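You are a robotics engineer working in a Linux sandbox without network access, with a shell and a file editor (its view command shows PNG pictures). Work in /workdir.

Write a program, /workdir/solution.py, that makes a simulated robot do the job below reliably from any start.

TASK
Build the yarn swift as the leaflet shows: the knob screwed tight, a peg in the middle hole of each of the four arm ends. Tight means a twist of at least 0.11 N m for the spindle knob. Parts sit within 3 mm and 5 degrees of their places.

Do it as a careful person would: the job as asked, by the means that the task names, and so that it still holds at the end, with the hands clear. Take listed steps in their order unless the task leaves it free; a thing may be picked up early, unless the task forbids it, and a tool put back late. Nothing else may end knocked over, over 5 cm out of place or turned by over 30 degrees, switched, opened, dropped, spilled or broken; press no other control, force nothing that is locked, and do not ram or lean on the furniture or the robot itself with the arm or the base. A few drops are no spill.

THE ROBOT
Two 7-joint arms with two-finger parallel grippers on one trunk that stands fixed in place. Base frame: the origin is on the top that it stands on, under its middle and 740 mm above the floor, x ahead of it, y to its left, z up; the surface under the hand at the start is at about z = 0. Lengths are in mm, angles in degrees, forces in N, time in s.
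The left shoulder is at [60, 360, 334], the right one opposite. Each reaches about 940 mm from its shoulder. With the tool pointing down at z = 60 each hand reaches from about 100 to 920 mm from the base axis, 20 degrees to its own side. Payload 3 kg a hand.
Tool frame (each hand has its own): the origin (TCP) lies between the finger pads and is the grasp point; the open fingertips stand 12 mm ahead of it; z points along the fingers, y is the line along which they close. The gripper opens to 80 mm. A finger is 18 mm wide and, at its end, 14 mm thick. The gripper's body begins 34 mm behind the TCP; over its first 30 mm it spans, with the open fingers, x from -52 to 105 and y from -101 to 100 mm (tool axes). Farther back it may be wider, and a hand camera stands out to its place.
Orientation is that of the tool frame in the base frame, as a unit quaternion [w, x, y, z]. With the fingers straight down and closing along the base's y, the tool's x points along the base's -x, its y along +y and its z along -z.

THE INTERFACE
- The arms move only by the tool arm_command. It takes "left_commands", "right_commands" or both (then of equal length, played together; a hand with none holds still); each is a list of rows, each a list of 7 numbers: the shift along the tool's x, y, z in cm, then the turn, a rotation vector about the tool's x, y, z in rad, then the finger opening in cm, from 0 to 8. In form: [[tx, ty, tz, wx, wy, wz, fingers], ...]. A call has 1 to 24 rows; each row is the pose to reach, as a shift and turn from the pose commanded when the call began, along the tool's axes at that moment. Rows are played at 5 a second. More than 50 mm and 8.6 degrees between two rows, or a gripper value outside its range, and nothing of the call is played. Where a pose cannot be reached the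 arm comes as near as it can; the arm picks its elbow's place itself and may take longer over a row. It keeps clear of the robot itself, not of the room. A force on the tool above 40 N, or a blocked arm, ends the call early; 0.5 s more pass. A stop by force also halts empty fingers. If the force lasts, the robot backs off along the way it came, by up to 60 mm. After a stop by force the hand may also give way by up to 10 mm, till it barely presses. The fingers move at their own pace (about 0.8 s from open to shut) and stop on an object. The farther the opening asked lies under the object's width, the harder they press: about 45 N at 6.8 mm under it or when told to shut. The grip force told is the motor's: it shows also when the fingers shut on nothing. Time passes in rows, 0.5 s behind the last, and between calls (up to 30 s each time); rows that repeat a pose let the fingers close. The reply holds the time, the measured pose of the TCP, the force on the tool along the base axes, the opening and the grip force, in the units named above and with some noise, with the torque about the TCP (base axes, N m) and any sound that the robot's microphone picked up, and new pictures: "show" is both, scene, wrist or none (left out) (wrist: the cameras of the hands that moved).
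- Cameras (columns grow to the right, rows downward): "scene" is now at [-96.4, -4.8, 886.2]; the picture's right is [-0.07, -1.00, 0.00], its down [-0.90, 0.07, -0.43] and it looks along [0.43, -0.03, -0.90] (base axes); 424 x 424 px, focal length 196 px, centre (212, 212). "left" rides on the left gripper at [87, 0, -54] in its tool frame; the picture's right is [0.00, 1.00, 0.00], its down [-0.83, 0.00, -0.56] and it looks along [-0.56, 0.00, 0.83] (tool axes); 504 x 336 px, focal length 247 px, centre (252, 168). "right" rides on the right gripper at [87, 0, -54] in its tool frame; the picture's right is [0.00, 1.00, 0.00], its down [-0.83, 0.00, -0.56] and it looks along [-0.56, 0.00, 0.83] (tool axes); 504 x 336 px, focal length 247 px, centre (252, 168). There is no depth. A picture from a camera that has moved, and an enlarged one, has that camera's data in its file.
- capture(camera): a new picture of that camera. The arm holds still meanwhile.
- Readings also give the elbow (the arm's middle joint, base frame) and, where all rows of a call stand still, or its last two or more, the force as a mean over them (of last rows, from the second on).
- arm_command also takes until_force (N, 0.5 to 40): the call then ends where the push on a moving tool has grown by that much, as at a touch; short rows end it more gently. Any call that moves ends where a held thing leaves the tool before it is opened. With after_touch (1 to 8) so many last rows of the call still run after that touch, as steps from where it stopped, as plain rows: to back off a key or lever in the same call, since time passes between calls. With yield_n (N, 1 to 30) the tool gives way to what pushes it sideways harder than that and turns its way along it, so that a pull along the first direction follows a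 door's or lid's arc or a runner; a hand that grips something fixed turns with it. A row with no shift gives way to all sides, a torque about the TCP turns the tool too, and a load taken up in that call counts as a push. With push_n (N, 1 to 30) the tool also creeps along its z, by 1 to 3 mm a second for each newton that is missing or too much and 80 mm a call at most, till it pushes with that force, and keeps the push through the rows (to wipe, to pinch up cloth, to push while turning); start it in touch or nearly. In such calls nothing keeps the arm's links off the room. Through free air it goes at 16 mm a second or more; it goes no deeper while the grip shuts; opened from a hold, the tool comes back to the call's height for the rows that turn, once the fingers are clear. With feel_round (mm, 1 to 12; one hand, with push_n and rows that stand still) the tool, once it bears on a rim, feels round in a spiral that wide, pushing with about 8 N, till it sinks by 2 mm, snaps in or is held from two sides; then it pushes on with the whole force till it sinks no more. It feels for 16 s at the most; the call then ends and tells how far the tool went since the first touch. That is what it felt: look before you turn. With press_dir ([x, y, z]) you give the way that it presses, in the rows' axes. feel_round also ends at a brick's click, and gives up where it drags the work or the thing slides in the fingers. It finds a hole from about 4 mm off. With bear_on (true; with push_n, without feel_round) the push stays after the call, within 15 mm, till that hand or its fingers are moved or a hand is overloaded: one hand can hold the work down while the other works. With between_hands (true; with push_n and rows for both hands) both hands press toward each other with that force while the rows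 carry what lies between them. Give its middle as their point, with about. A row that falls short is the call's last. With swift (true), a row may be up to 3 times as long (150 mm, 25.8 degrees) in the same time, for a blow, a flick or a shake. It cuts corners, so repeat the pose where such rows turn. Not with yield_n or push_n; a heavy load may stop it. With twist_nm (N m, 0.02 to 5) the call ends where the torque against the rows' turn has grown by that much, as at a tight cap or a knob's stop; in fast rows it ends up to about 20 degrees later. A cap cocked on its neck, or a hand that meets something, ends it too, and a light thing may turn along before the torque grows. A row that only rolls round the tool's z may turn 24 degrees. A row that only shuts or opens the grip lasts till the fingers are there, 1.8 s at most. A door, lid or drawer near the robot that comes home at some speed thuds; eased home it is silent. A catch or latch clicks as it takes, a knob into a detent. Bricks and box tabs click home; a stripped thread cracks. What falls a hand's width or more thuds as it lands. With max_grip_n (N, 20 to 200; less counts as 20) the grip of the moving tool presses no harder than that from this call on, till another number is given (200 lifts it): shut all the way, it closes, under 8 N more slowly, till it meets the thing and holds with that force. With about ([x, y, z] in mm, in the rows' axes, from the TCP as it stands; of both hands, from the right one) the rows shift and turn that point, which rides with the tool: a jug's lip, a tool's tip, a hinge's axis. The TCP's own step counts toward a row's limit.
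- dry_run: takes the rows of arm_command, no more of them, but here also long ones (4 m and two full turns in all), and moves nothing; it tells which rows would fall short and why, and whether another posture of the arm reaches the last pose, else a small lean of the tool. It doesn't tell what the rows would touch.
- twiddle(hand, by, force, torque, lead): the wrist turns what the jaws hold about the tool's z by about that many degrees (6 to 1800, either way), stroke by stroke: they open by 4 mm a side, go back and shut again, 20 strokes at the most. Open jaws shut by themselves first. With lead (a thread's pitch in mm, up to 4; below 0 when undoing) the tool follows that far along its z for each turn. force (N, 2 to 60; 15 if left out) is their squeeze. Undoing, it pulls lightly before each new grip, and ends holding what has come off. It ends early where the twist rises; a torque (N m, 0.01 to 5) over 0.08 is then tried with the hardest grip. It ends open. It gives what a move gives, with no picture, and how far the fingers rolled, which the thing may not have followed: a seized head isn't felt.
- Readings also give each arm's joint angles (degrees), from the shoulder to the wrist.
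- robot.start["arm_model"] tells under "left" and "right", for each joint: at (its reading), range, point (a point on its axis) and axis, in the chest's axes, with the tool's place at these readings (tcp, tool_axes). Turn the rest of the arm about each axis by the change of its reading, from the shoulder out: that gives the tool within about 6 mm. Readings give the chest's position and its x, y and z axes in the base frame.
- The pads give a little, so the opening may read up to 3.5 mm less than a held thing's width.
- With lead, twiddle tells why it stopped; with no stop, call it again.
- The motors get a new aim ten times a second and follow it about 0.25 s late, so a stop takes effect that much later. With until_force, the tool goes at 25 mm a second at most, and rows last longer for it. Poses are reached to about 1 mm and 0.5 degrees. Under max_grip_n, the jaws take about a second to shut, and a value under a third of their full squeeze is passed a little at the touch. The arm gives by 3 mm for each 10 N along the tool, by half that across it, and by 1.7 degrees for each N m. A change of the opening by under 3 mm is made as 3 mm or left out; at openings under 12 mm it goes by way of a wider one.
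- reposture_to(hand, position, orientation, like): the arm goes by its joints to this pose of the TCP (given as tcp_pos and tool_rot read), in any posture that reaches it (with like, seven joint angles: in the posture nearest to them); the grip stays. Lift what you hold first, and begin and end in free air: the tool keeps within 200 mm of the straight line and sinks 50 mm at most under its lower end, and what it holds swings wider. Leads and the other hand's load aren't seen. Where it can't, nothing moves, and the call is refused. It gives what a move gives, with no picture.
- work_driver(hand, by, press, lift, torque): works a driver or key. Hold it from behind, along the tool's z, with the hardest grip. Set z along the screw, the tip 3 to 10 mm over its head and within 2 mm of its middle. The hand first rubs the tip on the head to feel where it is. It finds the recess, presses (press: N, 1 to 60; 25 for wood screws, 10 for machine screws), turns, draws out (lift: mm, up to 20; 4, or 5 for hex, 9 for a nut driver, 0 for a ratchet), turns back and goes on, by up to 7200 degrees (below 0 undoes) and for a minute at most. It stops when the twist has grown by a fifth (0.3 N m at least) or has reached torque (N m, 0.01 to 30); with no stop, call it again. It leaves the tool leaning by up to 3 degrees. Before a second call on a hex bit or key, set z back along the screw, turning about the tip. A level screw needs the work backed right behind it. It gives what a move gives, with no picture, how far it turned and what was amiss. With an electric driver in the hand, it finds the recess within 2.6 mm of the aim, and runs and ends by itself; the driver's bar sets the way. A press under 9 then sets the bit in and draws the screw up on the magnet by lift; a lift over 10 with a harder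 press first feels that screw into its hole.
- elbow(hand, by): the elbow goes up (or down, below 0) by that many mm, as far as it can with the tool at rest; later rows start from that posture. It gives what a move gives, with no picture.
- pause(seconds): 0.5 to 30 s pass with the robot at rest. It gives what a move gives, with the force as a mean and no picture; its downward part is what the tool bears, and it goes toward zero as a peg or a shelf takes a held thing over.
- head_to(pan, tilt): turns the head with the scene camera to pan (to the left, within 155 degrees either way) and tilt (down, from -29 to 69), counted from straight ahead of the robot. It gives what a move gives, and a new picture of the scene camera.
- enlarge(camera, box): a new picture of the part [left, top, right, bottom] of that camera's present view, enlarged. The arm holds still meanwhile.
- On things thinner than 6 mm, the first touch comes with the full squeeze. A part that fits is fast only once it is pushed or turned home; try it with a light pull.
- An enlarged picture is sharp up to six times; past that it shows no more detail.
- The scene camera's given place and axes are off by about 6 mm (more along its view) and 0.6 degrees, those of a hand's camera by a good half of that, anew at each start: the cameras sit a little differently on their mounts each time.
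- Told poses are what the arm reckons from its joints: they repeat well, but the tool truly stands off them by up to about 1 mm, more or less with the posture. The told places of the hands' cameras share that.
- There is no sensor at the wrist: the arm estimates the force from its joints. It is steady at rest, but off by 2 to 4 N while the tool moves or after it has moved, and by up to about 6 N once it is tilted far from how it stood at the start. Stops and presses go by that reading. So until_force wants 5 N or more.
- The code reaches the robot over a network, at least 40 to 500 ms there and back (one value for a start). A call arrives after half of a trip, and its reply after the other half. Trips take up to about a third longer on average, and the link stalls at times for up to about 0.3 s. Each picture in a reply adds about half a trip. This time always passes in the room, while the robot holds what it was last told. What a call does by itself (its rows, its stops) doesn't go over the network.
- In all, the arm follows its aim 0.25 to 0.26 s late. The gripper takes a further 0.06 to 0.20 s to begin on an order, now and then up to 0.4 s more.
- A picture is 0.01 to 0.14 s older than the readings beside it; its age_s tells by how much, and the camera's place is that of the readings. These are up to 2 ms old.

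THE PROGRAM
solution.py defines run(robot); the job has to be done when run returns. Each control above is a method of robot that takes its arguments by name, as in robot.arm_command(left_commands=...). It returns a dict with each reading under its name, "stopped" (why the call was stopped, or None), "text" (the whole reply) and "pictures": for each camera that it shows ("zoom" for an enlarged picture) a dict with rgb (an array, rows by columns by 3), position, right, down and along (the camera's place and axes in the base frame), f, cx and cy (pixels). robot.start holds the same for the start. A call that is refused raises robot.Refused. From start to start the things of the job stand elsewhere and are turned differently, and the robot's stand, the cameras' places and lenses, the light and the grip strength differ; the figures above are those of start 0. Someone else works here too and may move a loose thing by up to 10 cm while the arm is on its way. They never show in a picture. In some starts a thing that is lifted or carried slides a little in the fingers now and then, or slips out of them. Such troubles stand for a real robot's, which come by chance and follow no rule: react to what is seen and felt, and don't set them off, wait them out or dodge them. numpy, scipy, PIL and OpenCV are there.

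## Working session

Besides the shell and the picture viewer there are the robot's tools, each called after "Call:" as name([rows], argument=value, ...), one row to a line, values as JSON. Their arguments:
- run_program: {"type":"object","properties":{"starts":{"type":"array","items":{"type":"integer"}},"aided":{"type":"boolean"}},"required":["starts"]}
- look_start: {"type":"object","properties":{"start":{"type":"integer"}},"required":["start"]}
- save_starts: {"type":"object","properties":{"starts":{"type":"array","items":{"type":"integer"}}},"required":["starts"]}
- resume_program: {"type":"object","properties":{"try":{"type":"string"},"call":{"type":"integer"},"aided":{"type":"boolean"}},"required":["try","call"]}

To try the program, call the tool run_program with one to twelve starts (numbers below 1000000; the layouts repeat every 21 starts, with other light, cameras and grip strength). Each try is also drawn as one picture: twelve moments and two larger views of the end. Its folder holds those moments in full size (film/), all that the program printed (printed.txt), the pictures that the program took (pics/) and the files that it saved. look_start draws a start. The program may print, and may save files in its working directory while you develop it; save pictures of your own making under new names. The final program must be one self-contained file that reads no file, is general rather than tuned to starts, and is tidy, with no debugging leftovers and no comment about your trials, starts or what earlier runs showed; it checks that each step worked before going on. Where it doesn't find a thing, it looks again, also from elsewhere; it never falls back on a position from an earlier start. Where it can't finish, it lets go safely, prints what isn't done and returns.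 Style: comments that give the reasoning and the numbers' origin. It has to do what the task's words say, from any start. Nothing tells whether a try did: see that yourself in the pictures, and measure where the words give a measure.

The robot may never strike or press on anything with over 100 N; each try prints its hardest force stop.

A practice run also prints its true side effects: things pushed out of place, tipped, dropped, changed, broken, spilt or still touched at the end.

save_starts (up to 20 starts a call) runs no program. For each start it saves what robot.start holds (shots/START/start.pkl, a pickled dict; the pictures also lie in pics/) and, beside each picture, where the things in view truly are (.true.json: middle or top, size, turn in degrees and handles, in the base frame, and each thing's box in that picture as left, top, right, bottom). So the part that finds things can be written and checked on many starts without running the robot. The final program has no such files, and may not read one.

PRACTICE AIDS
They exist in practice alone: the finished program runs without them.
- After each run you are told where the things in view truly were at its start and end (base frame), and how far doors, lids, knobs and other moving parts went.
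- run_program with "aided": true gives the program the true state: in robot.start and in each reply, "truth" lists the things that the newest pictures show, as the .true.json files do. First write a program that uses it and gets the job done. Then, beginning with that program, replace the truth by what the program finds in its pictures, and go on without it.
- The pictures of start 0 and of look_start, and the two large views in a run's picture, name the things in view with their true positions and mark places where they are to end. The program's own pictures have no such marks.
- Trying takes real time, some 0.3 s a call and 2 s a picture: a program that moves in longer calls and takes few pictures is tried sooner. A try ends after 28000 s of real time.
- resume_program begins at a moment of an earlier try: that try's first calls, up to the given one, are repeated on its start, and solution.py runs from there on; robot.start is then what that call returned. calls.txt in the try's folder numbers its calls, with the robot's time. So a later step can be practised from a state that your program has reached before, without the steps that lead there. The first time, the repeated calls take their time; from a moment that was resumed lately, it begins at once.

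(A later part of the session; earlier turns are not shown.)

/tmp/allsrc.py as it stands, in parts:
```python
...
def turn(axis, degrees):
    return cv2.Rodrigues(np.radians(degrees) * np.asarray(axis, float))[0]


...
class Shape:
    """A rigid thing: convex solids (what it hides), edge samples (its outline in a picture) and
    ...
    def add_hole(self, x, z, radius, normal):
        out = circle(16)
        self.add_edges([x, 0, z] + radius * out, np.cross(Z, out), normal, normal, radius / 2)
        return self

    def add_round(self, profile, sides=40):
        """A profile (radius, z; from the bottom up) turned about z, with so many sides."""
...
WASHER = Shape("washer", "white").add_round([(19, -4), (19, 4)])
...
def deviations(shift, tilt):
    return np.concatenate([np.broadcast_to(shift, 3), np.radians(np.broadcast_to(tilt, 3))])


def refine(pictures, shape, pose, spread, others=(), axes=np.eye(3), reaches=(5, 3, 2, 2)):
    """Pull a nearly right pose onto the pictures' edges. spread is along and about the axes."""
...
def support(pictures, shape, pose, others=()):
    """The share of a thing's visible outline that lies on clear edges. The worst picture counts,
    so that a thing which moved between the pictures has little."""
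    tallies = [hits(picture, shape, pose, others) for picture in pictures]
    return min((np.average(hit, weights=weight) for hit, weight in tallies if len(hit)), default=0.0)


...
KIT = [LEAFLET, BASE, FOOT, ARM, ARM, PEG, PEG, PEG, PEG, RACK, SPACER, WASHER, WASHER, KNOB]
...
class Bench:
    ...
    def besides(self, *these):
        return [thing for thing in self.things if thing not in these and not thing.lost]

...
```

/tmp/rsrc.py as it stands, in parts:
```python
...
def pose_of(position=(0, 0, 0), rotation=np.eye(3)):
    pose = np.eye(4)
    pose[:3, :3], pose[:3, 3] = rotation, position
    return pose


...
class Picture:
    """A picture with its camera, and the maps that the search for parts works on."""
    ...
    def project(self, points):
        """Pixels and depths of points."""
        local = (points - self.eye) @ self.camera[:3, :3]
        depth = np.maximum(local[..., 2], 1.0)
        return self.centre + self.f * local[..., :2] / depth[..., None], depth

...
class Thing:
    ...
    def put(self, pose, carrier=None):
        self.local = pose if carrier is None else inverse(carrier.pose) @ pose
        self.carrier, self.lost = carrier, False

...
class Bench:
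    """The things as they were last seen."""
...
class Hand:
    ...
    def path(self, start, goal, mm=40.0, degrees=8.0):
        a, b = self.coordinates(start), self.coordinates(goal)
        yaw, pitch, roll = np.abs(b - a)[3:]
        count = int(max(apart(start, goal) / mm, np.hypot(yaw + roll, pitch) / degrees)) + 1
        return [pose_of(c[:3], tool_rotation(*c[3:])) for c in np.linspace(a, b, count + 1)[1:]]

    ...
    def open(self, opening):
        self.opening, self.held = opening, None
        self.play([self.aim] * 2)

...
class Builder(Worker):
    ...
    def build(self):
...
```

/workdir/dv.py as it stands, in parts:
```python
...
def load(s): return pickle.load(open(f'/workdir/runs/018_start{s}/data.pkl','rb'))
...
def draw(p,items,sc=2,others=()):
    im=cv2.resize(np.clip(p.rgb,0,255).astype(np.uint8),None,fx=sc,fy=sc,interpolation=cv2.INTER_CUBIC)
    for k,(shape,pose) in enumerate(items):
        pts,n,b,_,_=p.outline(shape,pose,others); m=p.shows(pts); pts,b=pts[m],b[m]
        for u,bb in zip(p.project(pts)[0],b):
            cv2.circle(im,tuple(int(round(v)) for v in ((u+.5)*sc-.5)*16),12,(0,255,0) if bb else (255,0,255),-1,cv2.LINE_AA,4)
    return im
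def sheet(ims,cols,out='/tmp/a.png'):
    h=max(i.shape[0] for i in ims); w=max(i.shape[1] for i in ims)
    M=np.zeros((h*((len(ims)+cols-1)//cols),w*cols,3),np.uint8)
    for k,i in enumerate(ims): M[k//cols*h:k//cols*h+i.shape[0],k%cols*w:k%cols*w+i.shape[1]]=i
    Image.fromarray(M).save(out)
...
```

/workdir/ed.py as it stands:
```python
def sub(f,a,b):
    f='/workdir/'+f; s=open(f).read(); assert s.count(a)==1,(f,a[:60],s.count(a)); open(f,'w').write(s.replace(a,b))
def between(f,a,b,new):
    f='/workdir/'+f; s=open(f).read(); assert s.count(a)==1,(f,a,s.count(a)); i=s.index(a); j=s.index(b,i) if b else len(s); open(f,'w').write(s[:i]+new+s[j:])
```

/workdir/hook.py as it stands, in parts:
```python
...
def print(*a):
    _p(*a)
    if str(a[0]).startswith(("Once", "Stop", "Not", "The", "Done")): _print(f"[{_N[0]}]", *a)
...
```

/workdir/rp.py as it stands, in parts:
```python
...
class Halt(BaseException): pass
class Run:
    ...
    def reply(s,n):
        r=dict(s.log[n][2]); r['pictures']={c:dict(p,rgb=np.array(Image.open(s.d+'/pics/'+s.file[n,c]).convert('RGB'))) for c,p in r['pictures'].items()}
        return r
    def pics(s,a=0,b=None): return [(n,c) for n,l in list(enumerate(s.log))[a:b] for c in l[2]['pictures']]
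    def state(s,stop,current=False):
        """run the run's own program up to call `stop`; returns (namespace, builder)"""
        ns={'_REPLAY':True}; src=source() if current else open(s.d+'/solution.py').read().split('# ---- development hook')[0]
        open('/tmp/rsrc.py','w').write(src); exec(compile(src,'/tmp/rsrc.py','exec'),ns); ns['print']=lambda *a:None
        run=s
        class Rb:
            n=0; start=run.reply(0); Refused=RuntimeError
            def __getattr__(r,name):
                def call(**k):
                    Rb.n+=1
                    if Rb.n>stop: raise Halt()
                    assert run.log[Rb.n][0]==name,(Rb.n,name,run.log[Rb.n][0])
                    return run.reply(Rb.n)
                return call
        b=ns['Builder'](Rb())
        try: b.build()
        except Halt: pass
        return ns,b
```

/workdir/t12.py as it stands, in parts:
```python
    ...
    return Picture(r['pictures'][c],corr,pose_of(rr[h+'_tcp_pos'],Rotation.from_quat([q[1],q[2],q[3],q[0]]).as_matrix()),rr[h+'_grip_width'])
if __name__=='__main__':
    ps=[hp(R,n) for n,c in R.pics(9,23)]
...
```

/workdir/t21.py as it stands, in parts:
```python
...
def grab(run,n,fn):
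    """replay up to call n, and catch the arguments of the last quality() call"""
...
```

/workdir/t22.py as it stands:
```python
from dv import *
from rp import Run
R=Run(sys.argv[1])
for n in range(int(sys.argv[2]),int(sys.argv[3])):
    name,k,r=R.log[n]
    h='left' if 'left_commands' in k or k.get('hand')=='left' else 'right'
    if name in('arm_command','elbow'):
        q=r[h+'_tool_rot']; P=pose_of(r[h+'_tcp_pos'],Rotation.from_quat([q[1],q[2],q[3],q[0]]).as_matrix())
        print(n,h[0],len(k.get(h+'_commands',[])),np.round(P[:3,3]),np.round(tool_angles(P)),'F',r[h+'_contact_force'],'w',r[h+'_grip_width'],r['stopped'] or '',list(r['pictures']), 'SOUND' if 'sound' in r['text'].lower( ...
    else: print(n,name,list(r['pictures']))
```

```bash
cd /workdir; grep -H twists runs/027_start*/trace.txt | cut -c6-; echo; for s in 1 3 6 8; do echo "== $s"; grep -n -m1 -B3 -A1 "no way" runs/027_start$s/trace.txt | cut -c1-170; done; echo; awk -F'[][]' '$2>215 && $2<610' runs/027_start6/trace.txt | cut -c1-170 | grep -v confirm
```

```text
027_start4/trace.txt:[439] twists 1196.576037545023 [0.01, 0.04, -0.06, 0.17, -0.09, -0.12] 0.06 0.09
027_start4/trace.txt:[470] twists 1668.452354258411 [0.16, 0.1, 0.0, 0.06, 0.04, 0.04] 0.09 0.09
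027_start4/trace.txt:[486] twists 1757.2225365392023 [0.14, 0.16, 0.18] 0.09 0.08
027_start5/trace.txt:[417] twists 388.6819653911711 [0.06, -0.0, -0.01, 0.13, -0.11, 0.17] 0.12 0.02
027_start5/trace.txt:[448] twists 863.6587265257679 [-0.02, -0.02, -0.02, 0.09, -0.07, 0.04] 0.17 0.08
027_start5/trace.txt:[461] twists 905.9621257464944 [-0.03, 0.02, -0.04, -0.09, -0.11, 0.03] 0.17 0.08
027_start5/trace.txt:[504] twists 1652.7407394869922 [0.11, 0.03, -0.15, -0.03, -0.15, -0.24] 0.16 0.08
027_start5/trace.txt:[517] twists 1678.8788055403772 [-0.08, 0.05, 0.05, 0.12, -0.03, -0.06] 0.16 0.08
027_start5/trace.txt:[542] twists 1843.6426053598384 [-0.13, 0.11, -0.0, -0.09, -0.03, -0.15] 0.17 0.08
027_start5/trace.txt:[567] twists 2023.4701783585474 [-0.05, 0.05, 0.12, 0.02, 0.03, 0.04] 0.17 0.08
027_start5/trace.txt:[580] twists 2081.3655644252913 [-0.06, -0.09, -0.06, -0.05, -0.14, -0.13] 0.17 0.08
027_start5/trace.txt:[593] twists 2101.8749763895357 [-0.0, -0.1, -0.06, -0.05, 0.13, -0.0] 0.17 0.08
027_start5/trace.txt:[602] twists 2155.4276648395416 [0.25, 0.22] 0.17 0.08
027_start7/trace.txt:[382] twists 306.15975476151516 [0.11, 0.01, 0.04, -0.04, -0.08, -0.04] -0.05 0.0
027_start7/trace.txt:[414] twists 824.9930338379513 [0.12, 0.18, 0.06, -0.04, -0.04, -0.1] -0.12 0.11
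027_start7/trace.txt:[471] twists 1857.6416810056955 [0.19, 0.25] -0.08 0.09
027_start8/trace.txt:[420] twists 186.8862064905676 [-0.22, -0.17, -0.15, -0.03, 0.0, -0.15] 0.13 0.0
027_start8/trace.txt:[445] twists 507.3295102753333 [-0.02, -0.07, 0.06, -0.07, -0.02, 0.06] 0.01 0.1
027_start8/trace.txt:[476] twists 1038.4037312901503 [-0.12, -0.01, 0.0, -0.01, -0.02, 0.07] 0.04 0.09
027_start8/trace.txt:[507] twists 1492.8574540262505 [-0.0, 0.09, 0.04, 0.09, 0.15, 0.02] 0.07 0.09
027_start8/trace.txt:[526] twists 1669.4269151166905 [0.1, -0.1, -0.08, 0.03, -0.1, -0.04] 0.08 0.09
027_start8/trace.txt:[557] twists 1912.0695969098872 [-0.03, -0.02, 0.11, 0.03, 0.02, 0.12] 0.05 0.09
027_start8/trace.txt:[582] twists 2080.9051728599215 [-0.08, 0.09, -0.11, -0.07, -0.04, 0.1] 0.06 0.09
027_start8/trace.txt:[595] twists 2119.015538343614 [-0.07, -0.11, -0.05, -0.08, -0.09, -0.08] 0.06 0.09
027_start8/trace.txt:[608] twists 2140.784752484395 [-0.07, -0.01, -0.11, 0.06, -0.01, 0.08] 0.06 0.09
027_start8/trace.txt:[621] twists 2166.4344396630054 [0.07, 0.1, 0.11, 0.09, 0.03, 0.24] 0.06 0.09
027_start8/trace.txt:[630] twists 2172.7881854339194 [0.19, 0.27] 0.06 0.09
027_start9/trace.txt:[431] twists 481.0386990152906 [0.06, 0.03, 0.02, 0.04, -0.05, 0.08] 0.05 0.06
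027_start9/trace.txt:[456] twists 843.2512418275386 [0.04, 0.1, 0.07, 0.13, 0.16, 0.01] 0.08 0.06
027_start9/trace.txt:[529] twists 1948.9571435780044 [-0.05, -0.0, -0.05, -0.11, -0.01, -0.06] 0.08 0.05
027_start9/trace.txt:[550] twists 2154.7084021645865 [0.18, 0.18] 0.08 0.05

== 1
75-[360]   sits washer True [-0.1  0.1 -0.1] tilt 1.1 q 0.99
76-[369] examine knob [353.  222.5  12.1] yaw -7.9 tilt 15.5 moved [-0.2  0.3  1.2] lost []
77-[374] examine peg [415.2 236.1  65.5] yaw 0.0 tilt 0.0 moved [-0.4 -0.1  0. ] lost []
78:[374] Once more: there is no way to put the peg aside.
79-[380] examine knob [353.2 222.5  11.8] yaw -8.8 tilt 15.6 moved [ 0.3 -0.2  0.4] lost []
== 3
27-[163] survey lost: []
28-[170] examine washer [352.9 134.7  10.7] yaw 1.3 tilt 21.2 moved [ 2.5 -0.8 -3.5] lost []
29-[175] examine peg [414.8 170.3  65.5] yaw -0.0 tilt 0.0 moved [-0.3 -0.1 -0. ] lost []
30:[175] Once more: there is no way to put the peg aside.
31-[182] examine washer [352.9 134.6   9.9] yaw 1.3 tilt 21.2 moved [ 0.5  0.1 -0.5] lost []
== 6
103-[577]   sits arm True [-0.3  0.4  0.3] tilt 0.1 q 0.99
104-[582] examine washer [285.6 413.3   4. ] yaw -0.0 tilt 0.0 moved [-1.9 -1.8  2. ] lost []
105-[597] examine washer [285.6 413.3   4. ] yaw -0.0 tilt 0.0 moved [0. 0. 0.] lost []
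106:[603] Once more: there is no way to put the washer aside.
107-[609] examine washer [285.6 413.3   4. ] yaw -0.1 tilt 0.0 moved [-0.  0. -0.] lost []
== 8
57-[293]   sits arm True [-0.1  0.1  0.3] tilt 0.2 q 0.98
58-[299] examine washer [362.4 473.7  12.8] yaw 2.6 tilt 29.2 moved [ 0.6 -5.2  9.3] lost []
59-[303] examine washer [362.4 473.9  12.4] yaw 5.5 tilt 29.2 moved [-0.1  0.2 -0.4] lost []
60:[303] Once more: there is no way to put the washer aside.
61-[307] examine washer [362.6 473.9  12.5] yaw 3.9 tilt 29.2 moved [0.2 0.  0.1] lost []

[216]   aim [-0.1 -0.  -0. ]
[268] Once more: the washer does not go on.
[273]   put down washer [ 469.7 -279.8   21.7] yaw -59.8 tilt 0.1
[281] examine washer [ 471.1 -279.9   15. ] yaw -59.7 tilt 0.0 moved [ 1.3 -0.2 -6.7] lost []
[282]   plan right cost 1.2 open 50 pick [ 471.1 -279.9   27.1   15.3   32.    -0. ] place [515.1 -21.3  89.1  75.2  32.    0. ]
[290]   grasped 35.8 [-10.8, 31.6, 21.4, 126.9, -15.9, 57.1, 8.4]
[294]   in hand [-0.7  0.6  1. ] [ -0.1 -12.5  -0. ] s 0.86
[294]   swift [514.3 -21.4  22. ] yaw 90.4 tilt 0.0 q 0.88 wheel 45.0
[295]   aim [-0.1  0.1  0. ]
[326] Once more: the washer does not go on.
[331]   put down washer [ 470.3 -279.8   17.4] yaw -89.9 tilt 0.1
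[339] examine washer [ 470.1 -279.6   15. ] yaw -90.1 tilt 0.0 moved [-0.1  0.3 -2.4] lost []
[340]   plan right cost 2.7 open 50 pick [ 470.1 -279.6   27.1   14.9   32.    -0. ] place [514.3 -21.4  89.1  75.4  32.    0. ]
[350]   grasped 35.8 [-6.9, 30.6, 17.7, 127.4, -13.2, 56.4, 6.8]
[354]   in hand [ 0.1 -0.2  1.2] [ -0.1 -11.7  -0.2] s 0.83
[354]   swift [514.7 -21.4  22. ] yaw 90.1 tilt 0.0 q 0.89 wheel 45.0
[355]   aim [-0.1  0.2  0. ]
[402] Once more: the washer does not go on.
[407]   put down washer [ 390.2 -249.7   17.1] yaw -90.0 tilt 0.1
[415] examine washer [ 391.  -249.4   15. ] yaw -90.1 tilt 0.0 moved [ 0.8  0.4 -2.1] lost []
[416]   plan right cost 1.5 open 50 pick [ 391.  -249.4   27.1   29.9   32.    -0. ] place [514.7 -21.4  89.1   0.1  32.    0. ]
[427]   grasped 36.7 [-4.3, 24.3, 22.5, 141.0, -20.0, 50.2, 5.9]
[429] Once more: the washer slipped out of the fingers.
[432]   swift [514.8 -21.3  22. ] yaw 89.6 tilt 0.0 q 0.90 wheel 45.0
[434]   seek washer None
[440] survey lost: []
[447] examine washer [ 468.4 -138.6   15. ] yaw -0.0 tilt 0.0 moved [-1.2  0.2  1.8] lost []
[451]   plan left cost 5.7 open 50 pick [ 468.4 -138.6   27.1 -165.    32.     0. ] place [ 514.8  -21.3   89.1 -105.4   32.    -0. ]
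[461]   grasped 36.0 [39.0, 44.6, 17.4, 104.3, -71.6, 43.4, -55.3]
[465]   in hand [-0.2  0.5 -0.3] [ 0.  -0.3  0. ] s 0.99
[465]   swift [514.4 -21.5  22. ] yaw 89.5 tilt 0.0 q 0.84 wheel 45.0
[466]   aim [0.1 0.1 0. ]
[487]   inserted entry 49 end 0.5 at 0.8 off [ 0. -0.] caught [] [33.6, 38.1, 15.5, 101.3, -39.6, 67.1, -33.4]
[491]   swift [514.1 -21.1  22. ] yaw 89.6 tilt 0.0 q 0.94 wheel 45.0
[491]   sits washer True [ 0.1  0.2 -0.1] tilt 0.6 q 0.97
[497] examine arm [ 601.  -350.5   20. ] yaw 89.6 tilt 0.0 moved [-0.8 -0.4 -0. ] lost []
[498]   plan right cost 2.3 open 40 pick [ 601.3 -318.5   29.    89.6   34.     0. ] place [491.6   1.7  99.  134.6  34.   -0. ]
[506]   grasped 27.6 [-2.6, 36.7, 14.9, 116.6, -57.6, 52.8, -33.0]
[510]   in hand [ 0.3 -0.1 -0.7] [-0.   0.2  0.2] s 0.97
[510]   swift [515.1 -21.2  22. ] yaw 89.6 tilt 0.0 q 0.91 wheel 45.0
[511]   aim [-0.   0.1  0. ]
[530]   inserted entry 41 end 0.0 at 0.7 off [-0.8 -0.1] caught [] [17.6, 31.3, 31.8, 118.3, -64.1, 58.3, -41.3]
[534]   swift [515.1 -21.2  22. ] yaw 89.6 tilt 0.0 q 0.92 wheel 45.1
[534]   sits arm True [-0.7 -0.3  0.6] tilt 1.6 q 0.94
[540] examine arm [620.1 216.   20. ] yaw 89.9 tilt 180.0 moved [-0.3  0.4  0. ] lost []
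[541]   plan left cost 5.6 open 40 pick [620.  161.   29.  -90.1  34.   -0. ] place [ 476.   -59.9   99.  -135.3   34.     0. ]
[548]   grasped 27.6 [21.4, 43.9, 6.2, 100.6, -40.2, 59.8, -35.3]
[552]   in hand [-0.3 -0.2  0.1] [ 0.  -0.5 -0. ] s 1.00
[552]   swift [513.8 -21.2  22. ] yaw 89.4 tilt 0.0 q 0.85 wheel 45.2
[553]   aim [ 0.1 -0.1  0. ]
[572]   inserted entry 41 end 0.0 at -0.3 off [-0.3 -0.6] caught [] [36.9, 32.7, 17.6, 111.3, -54.7, 57.6, -44.1]
[577]   swift [514.7 -20.5  22. ] yaw 89.6 tilt 0.0 q 0.95 wheel 45.0
[577]   sits arm True [-0.3  0.4  0.3] tilt 0.1 q 0.99
[582] examine washer [285.6 413.3   4. ] yaw -0.0 tilt 0.0 moved [-1.9 -1.8  2. ] lost []
[597] examine washer [285.6 413.3   4. ] yaw -0.0 tilt 0.0 moved [0. 0. 0.] lost []
[603] Once more: there is no way to put the washer aside.
[609] examine washer [285.6 413.3   4. ] yaw -0.1 tilt 0.0 moved [-0.  0. -0.] lost []
```

```bash
cd /workdir && cat > gr.py <<'EOF'
"""grab(run, calls, fn): replay with the run's own source and keep the arguments of the last fn call at each of the calls; cached states"""
from dv import *
import rp
from rp import Run
def replay(run,stop,patch=None):
    R=Run(run); ns={'_REPLAY':True}; src=open(R.d+'/solution.py').read().split('# ---- development hook')[0]
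    exec(compile(src,'/tmp/rsrc.py','exec'),ns); ns['print']=lambda *a:None
    class Rb:
        n=0; start=R.reply(0); Refused=RuntimeError
        def __getattr__(r,name):
            def call(**k):
                if patch: patch(Rb.n,ns,b)
                Rb.n+=1
                if Rb.n>stop: raise rp.Halt()
                assert R.log[Rb.n][0]==name
                return R.reply(Rb.n)
            return call
    b=ns['Builder'](Rb())
    try: b.build()
    except rp.Halt: pass
    return R,ns,b
def snapshots(run):
    """state of the bench after every call, as plain data"""
    f=f'/workdir/runs/{run}/snap.pkl'
    if os.path.exists(f): return pickle.load(open(f,'rb'))
    S={}
    def patch(n,ns,b):
        S[n]=dict(things=[(t.pose,t.lost,t.carrier is not None) for t in b.bench.things],board=b.bench.board,clutter=b.bench.clutter,
                  corr={h.side:h.correction for h in b.hands},held={h.side:b.bench.things.index(h.held) for h in b.hands if h.held})
    replay(run,len(Run(run).log)-1,patch); pickle.dump(S,open(f,'wb')); return S
def bench_at(S,n):
    b=Bench(); s=S[n]; b.board=s['board']; b.clutter=s['clutter']
    for t,(p,l,c) in zip(b.things,s['things']): t.put(p); t.lost=l
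    return b
def pic_at(R,S,n):
    r=R.reply(n); c=list(r['pictures'])[0]; m=n
    while R.log[m][0]!='arm_command': m-=1
    rr=R.log[m][2]; h=list(rr['pictures'])[0]; q=rr[h+'_tool_rot']
    return Picture(r['pictures'][c],S[n]['corr'][h],pose_of(rr[h+'_tcp_pos'],Rotation.from_quat([q[1],q[2],q[3],q[0]]).as_matrix()),rr[h+'_grip_width'])
def crop(p,items,point,half=125,sc=2,others=(),label=''):
    im=draw(p,items,sc,others); u=(p.project(point)[0]*sc).astype(int); H=half*sc//2*1
    im=cv2.copyMakeBorder(im,2*H,2*H,2*H,2*H,cv2.BORDER_CONSTANT); u=np.clip(u,0,[im.shape[1]-4*H,im.shape[0]-4*H])
    im=im[u[1]+H:u[1]+3*H,u[0]+H:u[0]+3*H].copy(); cv2.putText(im,str(label),(3,14),0,.5,(255,255,0)); return im
if __name__=='__main__':
    for r in sys.argv[1:]: snapshots(r)
EOF
(python3 gr.py 027_start6 027_start1 027_start8 &  python3 gr.py 027_start3 027_start4 027_start5 027_start7; wait); awk -F'[][]' '$2>190 && $2<220' runs/027_start6/trace.txt | cut -c1-170; python3 t22.py 027_start6 215 245
```

```text
[191]   swift [515.3 -20.9  22. ] yaw 90.0 tilt 0.0 q 0.90 wheel 45.0
[191]   sits spacer True [-0.   0.  -0.8] tilt 0.8 q 0.93
[198] examine washer [ 515.4 -310.    15. ] yaw -0.1 tilt 0.0 moved [0.2 0.5 0. ] lost []
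[199]   plan right cost 2.3 open 50 pick [ 515.4 -310.    27.1   44.9   32.    -0. ] place [515.3 -20.9  89.1  75.   32.    0. ]
[203]   confirm [ 0.1 -0.2  0. ]
[210]   confirm [0.  0.1 0. ]
[211]   grasped 35.8 [-12.9, 34.9, 24.2, 121.8, -36.1, 60.7, -6.6]
[215]   in hand [-0.7 -0.1  1.6] [  0. -13.   0.] s 0.85
[215]   swift [515.1 -21.3  22. ] yaw 90.2 tilt 0.0 q 0.89 wheel 45.0
[216]   aim [-0.1 -0.  -0. ]
215 r 1 [524.  15. 152.] [75. 32.  0.] F [0.5, 0.2, -1.4] w 35.8  ['right'] 
216 enlarge ['zoom']
217 r 2 [516. -18. 144.] [76. 45. -0.] F [0.6, 0.9, -4.1] w 35.8  [] 
218 r 1 [516. -18. 143.] [76. 45. -0.] F [0.7, 1.0, -3.6] w 35.8  [] 
219 r 3 [515. -18. 140.] [76. 45. -0.] F [1.3, 0.6, -2.8] w 35.8  [] 
220 r 3 [516. -18. 136.] [76. 45. -0.] F [2.3, 1.0, -2.4] w 35.8  [] 
221 r 3 [516. -18. 132.] [76. 45. -0.] F [1.7, 1.3, -2.1] w 35.8  [] 
222 r 3 [516. -18. 130.] [76. 45. -0.] F [1.1, 0.7, 0.9] w 35.8  [] 
223 r 2 [515. -18. 130.] [75. 45.  0.] F [1.2, -1.0, 6.3] w 35.8  [] 
224 r 13 [515. -18. 130.] [76. 45. -0.] F [1.7, 1.9, 0.1] w 35.8  [] 
225 r 2 [515. -18. 130.] [75. 45. -0.] F [0.1, 0.4, 5.9] w 35.8  [] 
226 r 13 [515. -18. 130.] [75. 45. -0.] F [0.8, -0.7, 1.4] w 35.8  [] 
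227 r 2 [516. -18. 130.] [76. 45. -0.] F [0.1, 0.1, 6.2] w 35.8  [] 
228 r 13 [515. -18. 129.] [76. 45. -0.] F [0.4, 0.4, 2.1] w 35.8  [] 
229 r 2 [515. -18. 129.] [76. 45. -0.] F [-0.3, -1.0, 6.9] w 35.8  [] 
230 r 13 [515. -18. 129.] [76. 45. -0.] F [1.0, 0.0, 1.4] w 35.8  [] 
231 r 2 [515. -18. 129.] [75. 45. -0.] F [-0.3, -1.6, 7.1] w 35.8  [] 
232 r 13 [515. -18. 129.] [76. 45. -0.] F [1.0, -0.4, 1.9] w 35.8  [] 
233 r 2 [515. -18. 129.] [75. 45. -0.] F [-0.1, -1.9, 7.0] w 35.8  [] 
234 r 13 [515. -18. 129.] [76. 45. -0.] F [0.6, -0.5, 1.9] w 35.8  [] 
235 r 2 [515. -18. 129.] [75. 45. -0.] F [-0.3, -1.9, 7.0] w 35.8  [] 
236 r 13 [515. -18. 129.] [76. 45. -0.] F [1.9, 2.7, -0.2] w 35.8  [] 
237 r 2 [515. -18. 129.] [76. 45. -0.] F [-0.3, 0.9, 5.9] w 35.8  [] 
238 r 13 [515. -18. 128.] [76. 45. -0.] F [0.2, 0.8, -2.5] w 35.8  [] 
239 r 2 [515. -18. 127.] [76. 45. -0.] F [-0.9, -0.4, 2.6] w 35.8  [] 
240 r 13 [515. -18. 127.] [76. 45. -0.] F [-0.1, 1.5, -0.5] w 35.8  [] 
241 r 2 [516. -18. 126.] [76. 45. -0.] F [-1.6, 0.1, 4.7] w 35.8  [] 
242 r 13 [515. -17. 126.] [76. 45. -0.] F [-0.2, 1.3, -2.5] w 35.8  [] 
243 r 2 [516. -18. 123.] [76. 45. -0.] F [-0.8, 0.3, 0.7] w 35.8  [] 
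244 r 2 [515. -18. 123.] [75. 45. -0.] F [-1.0, -1.4, 6.9] w 35.8  [] Traceback (most recent call last):
  File "/workdir/gr.py", line 45, in <module>
    for r in sys.argv[1:]: snapshots(r)
                           ~~~~~~~~~^^^
  File "/workdir/gr.py", line 30, in snapshots
    replay(run,len(Run(run).log)-1,patch); pickle.dump(S,open(f,'wb')); return S
    ~~~~~~^^^^^^^^^^^^^^^^^^^^^^^^^^^^^^^
  File "/workdir/gr.py", line 19, in replay
    try: b.build()
         ~~~~~~~^^
  File "/tmp/rsrc.py", line 1888, in build
  File "/tmp/rsrc.py", line 1883, in persist
Trouble: a step has failed eight times
Traceback (most recent call last):
  File "/workdir/gr.py", line 45, in <module>
    for r in sys.argv[1:]: snapshots(r)
                           ~~~~~~~~~^^^
  File "/workdir/gr.py", line 30, in snapshots
    replay(run,len(Run(run).log)-1,patch); pickle.dump(S,open(f,'wb')); return S
    ~~~~~~^^^^^^^^^^^^^^^^^^^^^^^^^^^^^^^
  File "/workdir/gr.py", line 19, in replay
    try: b.build()
         ~~~~~~~^^
  File "/tmp/rsrc.py", line 1888, in build
  File "/tmp/rsrc.py", line 1883, in persist
Trouble: a step has failed eight times
```

```bash
cd /workdir && sed -i 's/    except rp.Halt: pass/    except (rp.Halt,ns["Trouble"]): pass/' gr.py && (python3 gr.py 027_start6 027_start1 027_start8 &  python3 gr.py 027_start3 027_start4 027_start5 027_start7; wait); cat > t23.py <<'EOF'
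from gr import *
R=Run('027_start6'); S=snapshots('027_start6'); ims=[]
for n in (210,215,294,354):
    p=pic_at(R,S,n); i=list(S[n]['held'].values()) or [11]
    if n==210: i=[k for k in (11,12) if abs(S[n]['things'][k][0][1,3]+310)<9]
    T=S[n]['things'][i[0]][0]
    ims.append(crop(p,[],T[:3,3],125,3,label=n)); ims.append(crop(p,[(WASHER,T)],T[:3,3],125,3,label=n))
sheet(ims[0::2]+ims[1::2],4)
EOF
python3 t23.py
```

```text
(no output)
```

View /tmp/a.png

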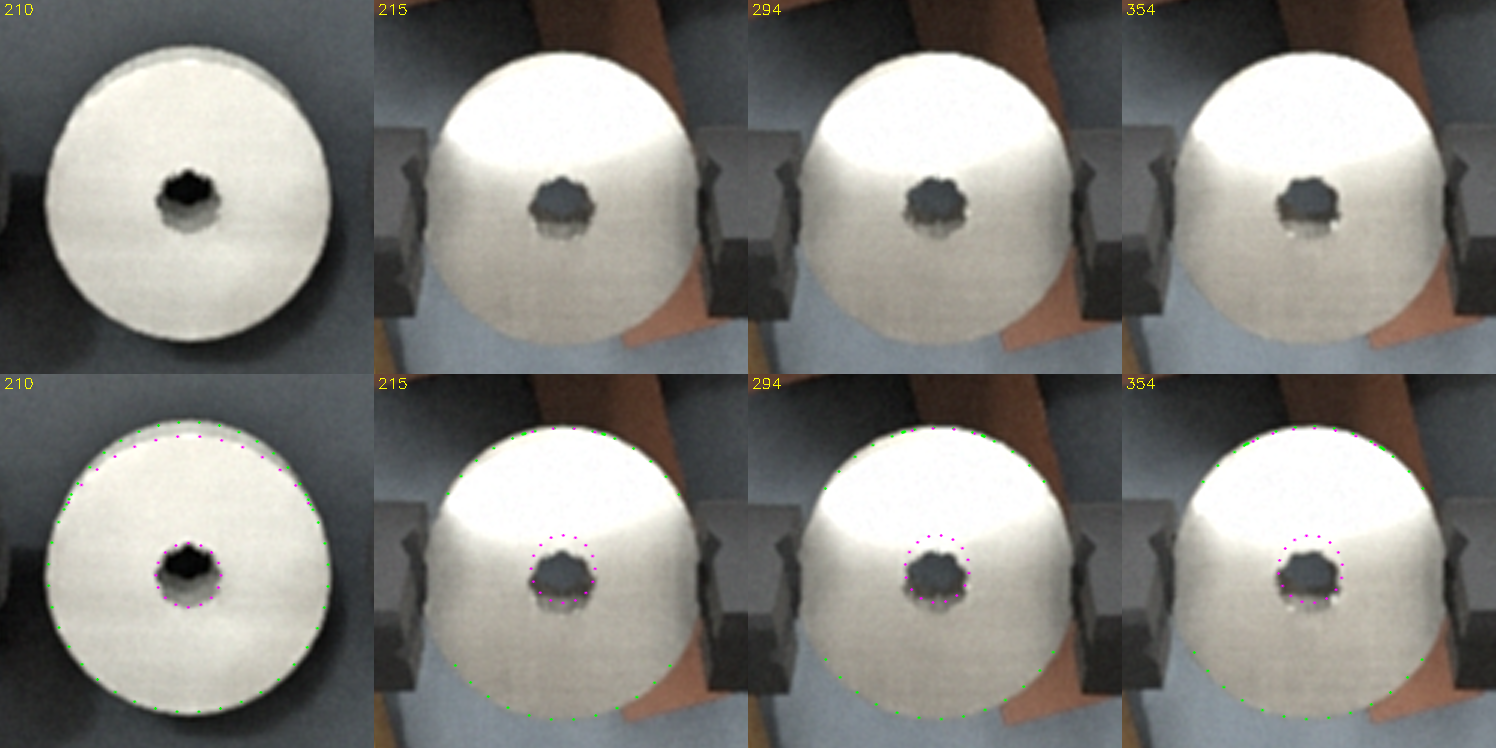

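```bash
cd /workdir && for f in runs/02[567]_start*/trace.txt; do awk -v f=${f:5:10} '/examine/{w=$3} /in hand/{print f,w,$0}' $f; done | python3 -c "
import sys,re,numpy as np
rows=[]
for l in sys.stdin:
    w=l.split(); v=[float(x) for x in re.findall(r'-?\d+\.\d*',l.split('in hand')[1])]
    rows.append((w[1],v))
    if abs(v[4])>2 or max(map(abs,v[:3]))>2.2 or v[6]<0.65: print(l.strip())
for k in dict.fromkeys(r[0] for r in rows):
    a=np.array([v for n,v in rows if n==k]); print(k,len(a),np.median(a,0).round(2),np.median(abs(a-np.median(a,0)),0).round(2))
"; sed -n '/^class Shape/,/^def block/p' src/a_geom.py; grep -n "^WASHER\|^SPACER" -A1 src/a_geom.py
```

```text
025_start2 washer [172]   in hand [ 0.4 -0.7 -0.2] [-0.3 -0.2 -0.2] q 0.64
026_start0 peg [625]   in hand [ 2.4  0.3 -1. ] [ 0.2 -0.5  0.1] s 0.69
026_start2 washer [168]   in hand [0.3 0.4 0. ] [ 0.1 -4.6  0.1] s 0.86
027_start4 peg [543]   in hand [ 2.9  0.3 -3.3] [ 0.1 -0.8  0. ] s 0.78
027_start5 arm [287]   in hand [-6.2 -0.   7.4] [ 0.2 -6.6 -0.1] s 0.99
027_start6 washer [215]   in hand [-0.7 -0.1  1.6] [  0. -13.   0.] s 0.85
027_start6 washer [294]   in hand [-0.7  0.6  1. ] [ -0.1 -12.5  -0. ] s 0.86
027_start6 washer [354]   in hand [ 0.1 -0.2  1.2] [ -0.1 -11.7  -0.2] s 0.83
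027_start7 peg [533]   in hand [-0.6  0.4  0. ] [-0.2  2.2 -0. ] s 0.74
027_start9 peg [579]   in hand [ 1.3 -0.1  0.4] [ 0.1 -2.9  0. ] s 0.84
washer 27 [ 0.2   0.   -0.1   0.   -0.1   0.    0.96] [0.4  0.4  0.2  0.1  0.4  0.1  0.03]
cross 12 [ 0.75 -0.2  -0.4  -0.25 -0.3  -0.15  0.97] [0.2  0.1  0.3  0.15 0.15 0.1  0.02]
spacer 12 [ 0.7   0.1  -0.35  0.    0.25 -0.1   0.98] [0.45 0.4  0.15 0.1  0.15 0.05 0.01]
arm 21 [ 0.2  -0.1   0.    0.   -0.3   0.    0.99] [0.2  0.2  0.4  0.1  0.3  0.1  0.01]
knob 7 [ 0.6 -0.1 -0.2 -0.1  0.1 -0.1  0.9] [0.2  0.1  0.2  0.   0.1  0.   0.01]
peg 26 [ 0.85  0.   -0.7   0.1   0.05  0.    0.8 ] [0.65 0.25 0.45 0.1  0.35 0.   0.04]
class Shape:
    """A rigid thing: convex solids (what it hides), edge samples (its outline in a picture) and
    skin samples (its colour in a picture and the room that it takes)."""

    def __init__(self, name, colour=None):
        self.name, self.colour = name, colour
        self.solids = []                   # rows of outward normal and offset
        self.edges = np.zeros((0, 15))     # point, tangent, both faces' normals, sharp, trust, length
        self.skin = np.zeros((0, 6))       # point, normal

    def add_edges(self, points, tangents, near, far, length, sharp=True):
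        columns = [np.broadcast_to(v, points.shape) for v in (points, tangents, near, far)]
        rows = np.hstack(columns + [np.tile([float(sharp), 1.0, length], (len(points), 1))])
        self.edges = np.vstack([self.edges, rows])

    def add_line(self, a, b, near, far, sharp=True):
        length = np.linalg.norm(b - a)
        along = steps(0, length, np.clip(length / 12, 2.0, 6.0))
        self.add_edges(a + np.outer(along, unit(b - a)), unit(b - a), near, far,
                       length / len(along), sharp)

    def add_skin(self, points, normals):
        rows = np.hstack([points, np.broadcast_to(normals, points.shape)])
        self.skin = np.vstack([self.skin, rows])

    def add_box(self, low, high, spacing=4.0):
        low, high = np.array(low, float), np.array(high, float)
        self.solids.append(np.column_stack([np.vstack([np.eye(3), -np.eye(3)]), [*high, *-low]]))
        ticks = [np.linspace(a, b, int(np.ceil((b - a) / spacing)) + 1) for a, b in zip(low, high)]
        for axis, (sign, end) in itertools.product(range(3), ((-1, low), (1, high))):
            face = ticks[:axis] + [end[axis:axis + 1]] + ticks[axis + 1:]
            self.add_skin(np.stack(np.meshgrid(*face), -1).reshape(-1, 3), sign * np.eye(3)[axis])
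        return self

    def add_prism(self, profile, width):
        """The edges of a profile (x, z; counter-clockwise) that is drawn out along y."""
        corners = np.array([(x, 0, z) for x, z in profile], float)
        following = np.roll(corners, -1, axis=0)
        normals = unit(np.cross(following - corners, Y)) * -1
        side = Y * width / 2
        for i, (a, b) in enumerate(zip(corners, following)):
            self.add_line(a - side, a + side, normals[i - 1], normals[i])
            for sign in (-1, 1):
                self.add_line(a + sign * side, b + sign * side, normals[i], sign * Y)
        return self

    def add_hole(self, x, z, radius, normal):
        out = circle(16)
        self.add_edges([x, 0, z] + radius * out, np.cross(Z, out), normal, normal, radius / 2)
        return self

    def add_round(self, profile, sides=40):
        """A profile (radius, z; from the bottom up) turned about z, with so many sides."""
        corners, flats = circle(sides), circle(sides, 0.5)
        inset = np.cos(np.pi / sides)
        rings = [(0.0, profile[0][1])] + list(profile) + [(0.0, profile[-1][1])]
        below = None
        for (r0, z0), (r1, z1) in zip(rings, rings[1:]):
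            normals = unit(flats * (z1 - z0) + Z * (r0 - r1))
            if below is not None:
                for part in steps(0, 1, sides / 40):
                    rim = r0 * (corners + part * (np.roll(corners, -1, axis=0) - corners)) + Z * z0
                    keep = slice(None, None, 2 if r0 < 6 else 1)
                    self.add_edges(rim[keep], np.cross(Z, flats)[keep], below[keep], normals[keep],
                                   2 * np.pi * r0 * keep.step / 40)
            below = normals
            for part in steps(0, 1, 4 / np.hypot(r1 - r0, z1 - z0)):
                radius = r0 + part * (r1 - r0)
                out = circle(int(1.6 * radius) + 3)
                self.add_skin(radius * out + Z * (z0 + part * (z1 - z0)),
                              unit(out * (z1 - z0) + Z * (r0 - r1)))
            if z1 > z0:
                offsets = normals[:, 2] * z0 + np.hypot(*normals[0, :2]) * r0 * inset
                self.solids.append(np.vstack([np.column_stack([normals, offsets])[::sides // 20 or 1],
                                              [[0, 0, 1, z1], [0, 0, -1, -z0]]]))
                for i, corner in enumerate(corners):
                    self.add_line(r0 * corner + Z * z0, r1 * corner + Z * z1,
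                                  normals[i - 1], normals[i], sharp=False)
        return self

    def depth_inside(self, points):
        """How deep points (in this shape's frame) lie in it; negative outside."""
        return np.max([np.min(planes[:, 3] - points @ planes[:, :3].T, axis=1)
                       for planes in self.solids], axis=0)

    def hides(self, points, eye, margin):
        """Which points (in this shape's frame) lie behind it, if it is grown by margin."""
        hidden = np.zeros(len(points), bool)
        for planes in self.solids:
            outside = points @ planes[:, :3].T - planes[:, 3] - margin
            rate = (eye - points) @ planes[:, :3].T
            crossing = -outside / np.where(np.abs(rate) < 1e-9, 1e-9, rate)
            enters = np.where(rate < -1e-9, crossing, 0).max(axis=1)
            leaves = np.where(rate < -1e-9, 1, crossing).min(axis=1)
            hidden |= np.maximum(enters, 0) < np.minimum(leaves, 1)
        return hidden


def circle(count, phase=0.0):
    angles = 2 * np.pi * (np.arange(count) + phase) / count
    return np.column_stack([np.cos(angles), np.sin(angles), np.zeros(count)])


def notched_bar(name, colour, length, width, height, notch):
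    """A bar along x with its half-lap notch on top; the origin is its middle."""
    l, w, h, n = length / 2, width / 2, height / 2, notch / 2
    bar = Shape(name, colour)
    bar.add_box((-l, -w, -h), (-n, w, h)).add_box((n, -w, -h), (l, w, h))
    bar.add_box((-n - 1, -w, -h), (n + 1, w, 0))
    bar.add_prism([(-l, -h), (l, -h), (l, h), (n, h), (n, 0), (-n, 0), (-n, h), (-l, h)], width)
    # The notch's corners are rounded off, so that they show up to a millimetre off.
    bar.edges[np.abs(np.abs(bar.edges[:, 0]) - n) < 0.01, 13] = 0.15
    # The long edges say nothing about where along its length the bar lies.
    bar.edges[(np.abs(bar.edges[:, 3]) > 0.99) & (np.abs(bar.edges[:, 1]) > w - 0.01), 14] *= 0.3
    return bar


def block(name, colour, length, width, height, spacing):
241:SPACER = Shape("spacer", "brown").add_round([(15.85, -20), (15.85, 20)])
242:SPACER.add_hole(0, 20, 4.4, Z).add_hole(0, -20, 4.4, -Z)
243:WASHER = Shape("washer", "white").add_round([(19, -4), (19, 4)])
244:WASHER.add_hole(0, 4, 4.4, Z).add_hole(0, -4, 4.4, -Z)
245-KNOB = Shape("knob", "black").add_round([(17, -4), (17, 7.5)], sides=10)      # under a low dome
```

```bash
cd /workdir && cat > t24.py <<'EOF'
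from gr import *
import re,copy
W2=Shape("washer","white").add_round([(19,-4),(19,4)]); W2.edges[:,12]=0; W2.add_hole(0,4,4.4,Z).add_hole(0,-4,4.4,-Z)
W3=copy.deepcopy(W2); W3.edges[W3.edges[:,12]>0,13]=2.0
for s in (1,3,4,5,6,7,8):
    run=f'027_start{s}'; R=Run(run); S=snapshots(run)
    for l in open(R.d+'/trace.txt'):
        if 'in hand' not in l: continue
        n=int(l[1:l.index(']')]); (h,i),=S[n]['held'].items()
        if KIT[i] is not WASHER: continue
        p=pic_at(R,S,n); T=S[n-1]['things'][i][0]
        rr=R.log[n][2]; q=rr[h+'_tool_rot']; axes=Rotation.from_quat([q[1],q[2],q[3],q[0]]).as_matrix()
        out=f'{s} {n}'
        for W in (WASHER,W2,W3):
            f=refine([p],W,T,deviations((3,.7,3),(1,5,1)),axes=axes,reaches=(8,5,3,3))
            # from a start that is 6 degrees off
            g=refine([p],W,pose_of(T[:3,3],turn(axes[:,1],6)@T[:3,:3]),deviations((3,.7,3),(1,5,1)),axes=axes,reaches=(8,5,3,3))
            a=lambda f:np.degrees(cv2.Rodrigues(f[:3,:3]@T[:3,:3].T)[0].ravel())@axes[:,1]
            out+=f' | {(f[:3,3]-T[:3,3])@axes} {a(f):5.1f} {a(g):5.1f} s{support([p],W,f):.2f}'
        print(out)
EOF
python3 t24.py
```

```text
1 64 | [ 0.58  0.62 -0.38]   0.5   0.6 s0.98 | [ 0.58  0.62 -0.39]   0.6   0.8 s0.97 | [ 0.57  0.62 -0.39]   0.8   0.9 s0.97
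1 215 | [ 0.67  0.15 -0.62]  -0.0   0.1 s0.98 | [ 0.67  0.15 -0.67]   0.5   0.6 s1.00 | [ 0.67  0.15 -0.67]   0.6   0.7 s1.00
1 347 | [ 0.47 -0.61 -0.58]   0.3   0.4 s0.98 | [ 0.39 -0.62 -0.52]   0.0   0.2 s0.99 | [ 0.4  -0.63 -0.53]   0.2   0.3 s0.99
4 183 | [ 0.73 -0.09 -0.78]   0.3   0.3 s0.99 | [ 0.66 -0.12 -0.71]   0.0   0.2 s0.98 | [ 0.58 -0.13 -0.64]  -0.1   0.1 s0.98
4 319 | [ 1.29 -0.97 -1.4 ]  -0.8  -0.7 s0.94 | [ 1.19 -0.98 -1.39]  -0.2  -0.0 s0.95 | [ 1.17 -0.99 -1.39]  -0.0   0.1 s0.96
5 188 | [-0.54 -0.11  0.71]   0.7   0.8 s0.97 | [-0.51 -0.1   0.67]   1.2   1.3 s0.97 | [-0.55 -0.1   0.7 ]   1.1   1.3 s0.97
5 332 | [-1.03  0.35  0.92]   0.8   0.9 s0.97 | [-0.96  0.34  0.83]   1.7   1.9 s0.98 | [-0.99  0.33  0.85]   1.8   1.9 s0.98
6 215 | [ 0.54 -0.32 -0.17]   1.1   1.1 s0.78 | [ 0.5  -0.32 -0.16]   1.2   1.3 s0.98 | [ 0.53 -0.33 -0.19]   1.3   1.4 s0.98
6 294 | [ 0.54  0.29 -0.54]   0.8   0.9 s0.78 | [ 0.56  0.29 -0.56]   0.9   1.1 s0.98 | [ 0.52  0.28 -0.54]   1.1   1.2 s0.98
6 354 | [ 0.94 -0.39 -0.34]   1.2   1.4 s0.77 | [ 0.97 -0.38 -0.38]   1.5   1.6 s0.97 | [ 0.92 -0.4  -0.34]   1.5   1.6 s0.98
6 465 | [-0.1   0.46 -0.28]  -0.3  -0.1 s0.99 | [-0.08  0.45 -0.33]   0.3   0.4 s0.98 | [-0.14  0.45 -0.29]   0.3   0.4 s0.99
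7 176 | [ 0.59  0.04 -0.17]  -0.7  -0.6 s0.97 | [ 0.71  0.03 -0.29]  -0.3  -0.2 s0.97 | [ 0.62  0.04 -0.21]  -0.4  -0.2 s0.98
7 314 | [ 1.1   0.07 -0.78]   0.3   0.4 s0.92 | [ 1.05  0.06 -0.79]   1.2   1.4 s0.90 | [ 1.03  0.06 -0.77]   1.3   1.4 s0.90
8 178 | [-0.63  0.3   0.02]   0.2   0.3 s0.99 | [-0.64  0.31  0.04]   0.1   0.2 s0.99 | [-0.66  0.31  0.05]   0.1   0.2 s0.99
8 323 | [-0.68 -0.97  0.48]  -0.4  -0.4 s0.99 | [-0.37 -0.95  0.21]  -0.2  -0.1 s0.98 | [-0.49 -0.95  0.31]  -0.2  -0.2 s0.98
8 345 | [-0.27 -0.24 -0.05]  -0.7  -0.5 s0.97 | [-1.45 -0.3   0.59]  -1.0   0.2 s0.92 | [-0.94 -0.28  0.29]  -0.4  -0.0 s0.96
```

```bash
cd /workdir && python3 - <<'EOF'
from ed import *
sub('src/a_geom.py','''WASHER.add_hole(0, 4,''','''WASHER.edges[:, 12] = 0      # white on white, its rims show only against the background
WASHER.add_hole(0, 4,''')
EOF
sed -n '/^def tool_rotation/,/^class Shape/p' src/a_geom.py | head -70; sed -n '/^RESTS/,$p' src/a_geom.py
cat > t25.py <<'EOF'
from gr import *
ims=[]
for s,ns_ in ((1,(369,)),(3,(170,)),(6,(582,)),(8,(299,))):
    run=f'027_start{s}'; R=Run(run); S=snapshots(run)
    for n in ns_:
        for m,c in R.pics(n-3,n+1)[-2:]:
            p=pic_at(R,S,m); b=bench_at(S,n); ims.append(cv2.resize(draw(p,[tuple(t) for t in b.besides()],2),None,fx=.4,fy=.4,interpolation=cv2.INTER_AREA))
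sheet(ims,4)
EOF
python3 t25.py
```

```text
def tool_rotation(yaw, pitch=0.0, roll=0.0):
    """Fingers down. At yaw 0 they close along y and the camera is on the robot's side; pitch
    leans the hand away from the camera's side, and at 34 the camera looks straight down."""
    return turn(Z, yaw) @ np.diag([-1.0, 1.0, -1.0]) @ turn(Y, pitch) @ turn(X, roll)


def tool_angles(pose):
    """Yaw, pitch and roll of a tool pose, as tool_rotation takes them."""
    upright = pose[:3, :3] @ np.diag([-1.0, 1.0, -1.0])
    yaw, pitch, roll = Rotation.from_matrix(upright).as_euler("ZYX", degrees=True)
    return np.array([yaw, pitch, -roll])


def steps(low, high, spacing):
    """Middles of equal steps, at most spacing long, from low to high."""
    count = max(1, int(np.ceil(abs(high - low) / spacing)))
    return low + (high - low) * (np.arange(count) + 0.5) / count


# ---------------------------------------------------------------------------------------------
# Solid models
# ---------------------------------------------------------------------------------------------

class Shape:
RESTS = {
    BOARD: [(UPRIGHT, 5.5, 180)],
    RACK: [(UPRIGHT, 10, 180)],
    LEAFLET: [(turn(X, 29.5), 133, 360)],
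    BASE: [(UPRIGHT, 11, 180)],
    FOOT: [(FLIPPED, 11, 180), (UPRIGHT, 11, 180), (SIDEWAYS, 17, 360)],
    ARM: [(UPRIGHT, 9, 180), (FLIPPED, 9, 180), (SIDEWAYS, 14, 360)],
    SPACER: [(UPRIGHT, 20, 0), (SIDEWAYS, 16, 180)],
    WASHER: [(UPRIGHT, 4, 0)],
    KNOB: [(UPRIGHT, 10.5, 36), (FLIPPED, 10.5, 36), (SIDEWAYS, 16.2, 360)],
    PEG: [(UPRIGHT, 54.5, 0), (SIDEWAYS, 8.5, 360)],      # upright, it stands in the rack
}


LENS, CAMERA_LEAN = np.array([87.0, 0.0, -54.0]), 34.0      # the hand camera, in the tool frame


def finger_boxes(opening):
    """Corners of the boxes that hold the two fingers, in the tool frame."""
    for sign in (-1, 1):
        for x, near, far, back, front in ((9, 0, 14, -6, 12), (10, 4, 21, -20, -6),
                                          (11, 8, 28, -34, -20)):
            low, high = sorted((sign * (opening / 2 + near), sign * (opening / 2 + far)))
            yield (-x, low, back), (x, high, front)


@functools.cache
def hand_points(opening):
    """Points on the hand in its tool frame, from the data sheet and the head's pictures of it."""
    hand = Shape("hand")
    for low, high in finger_boxes(opening):
        hand.add_box(low, high, spacing=5)
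    hand.add_box((-18, -103, -44), (18, 103, -34), spacing=6)      # palm
    hand.add_box((-27, -103, -56), (27, 103, -44), spacing=7)
    hand.add_box((-33, -103, -112), (33, 103, -56), spacing=10)
    hand.add_box((-55, -16, -88), (-29, 16, -45), spacing=7)       # plug housing
    hand.add_box((29, -15, -106), (76, 15, -70), spacing=8)        # camera stalk
    hand.add_box((-55, -55, -260), (55, 55, -112), spacing=25)     # wrist
    camera = Shape("camera").add_box((-16, -15, -30), (16, 15, 0), spacing=6)
    lens = pose_of(LENS, turn(Y, -CAMERA_LEAN))
    return np.unique(np.vstack([hand.skin[:, :3], carry(lens, camera.skin[:, :3])]), axis=0)
```

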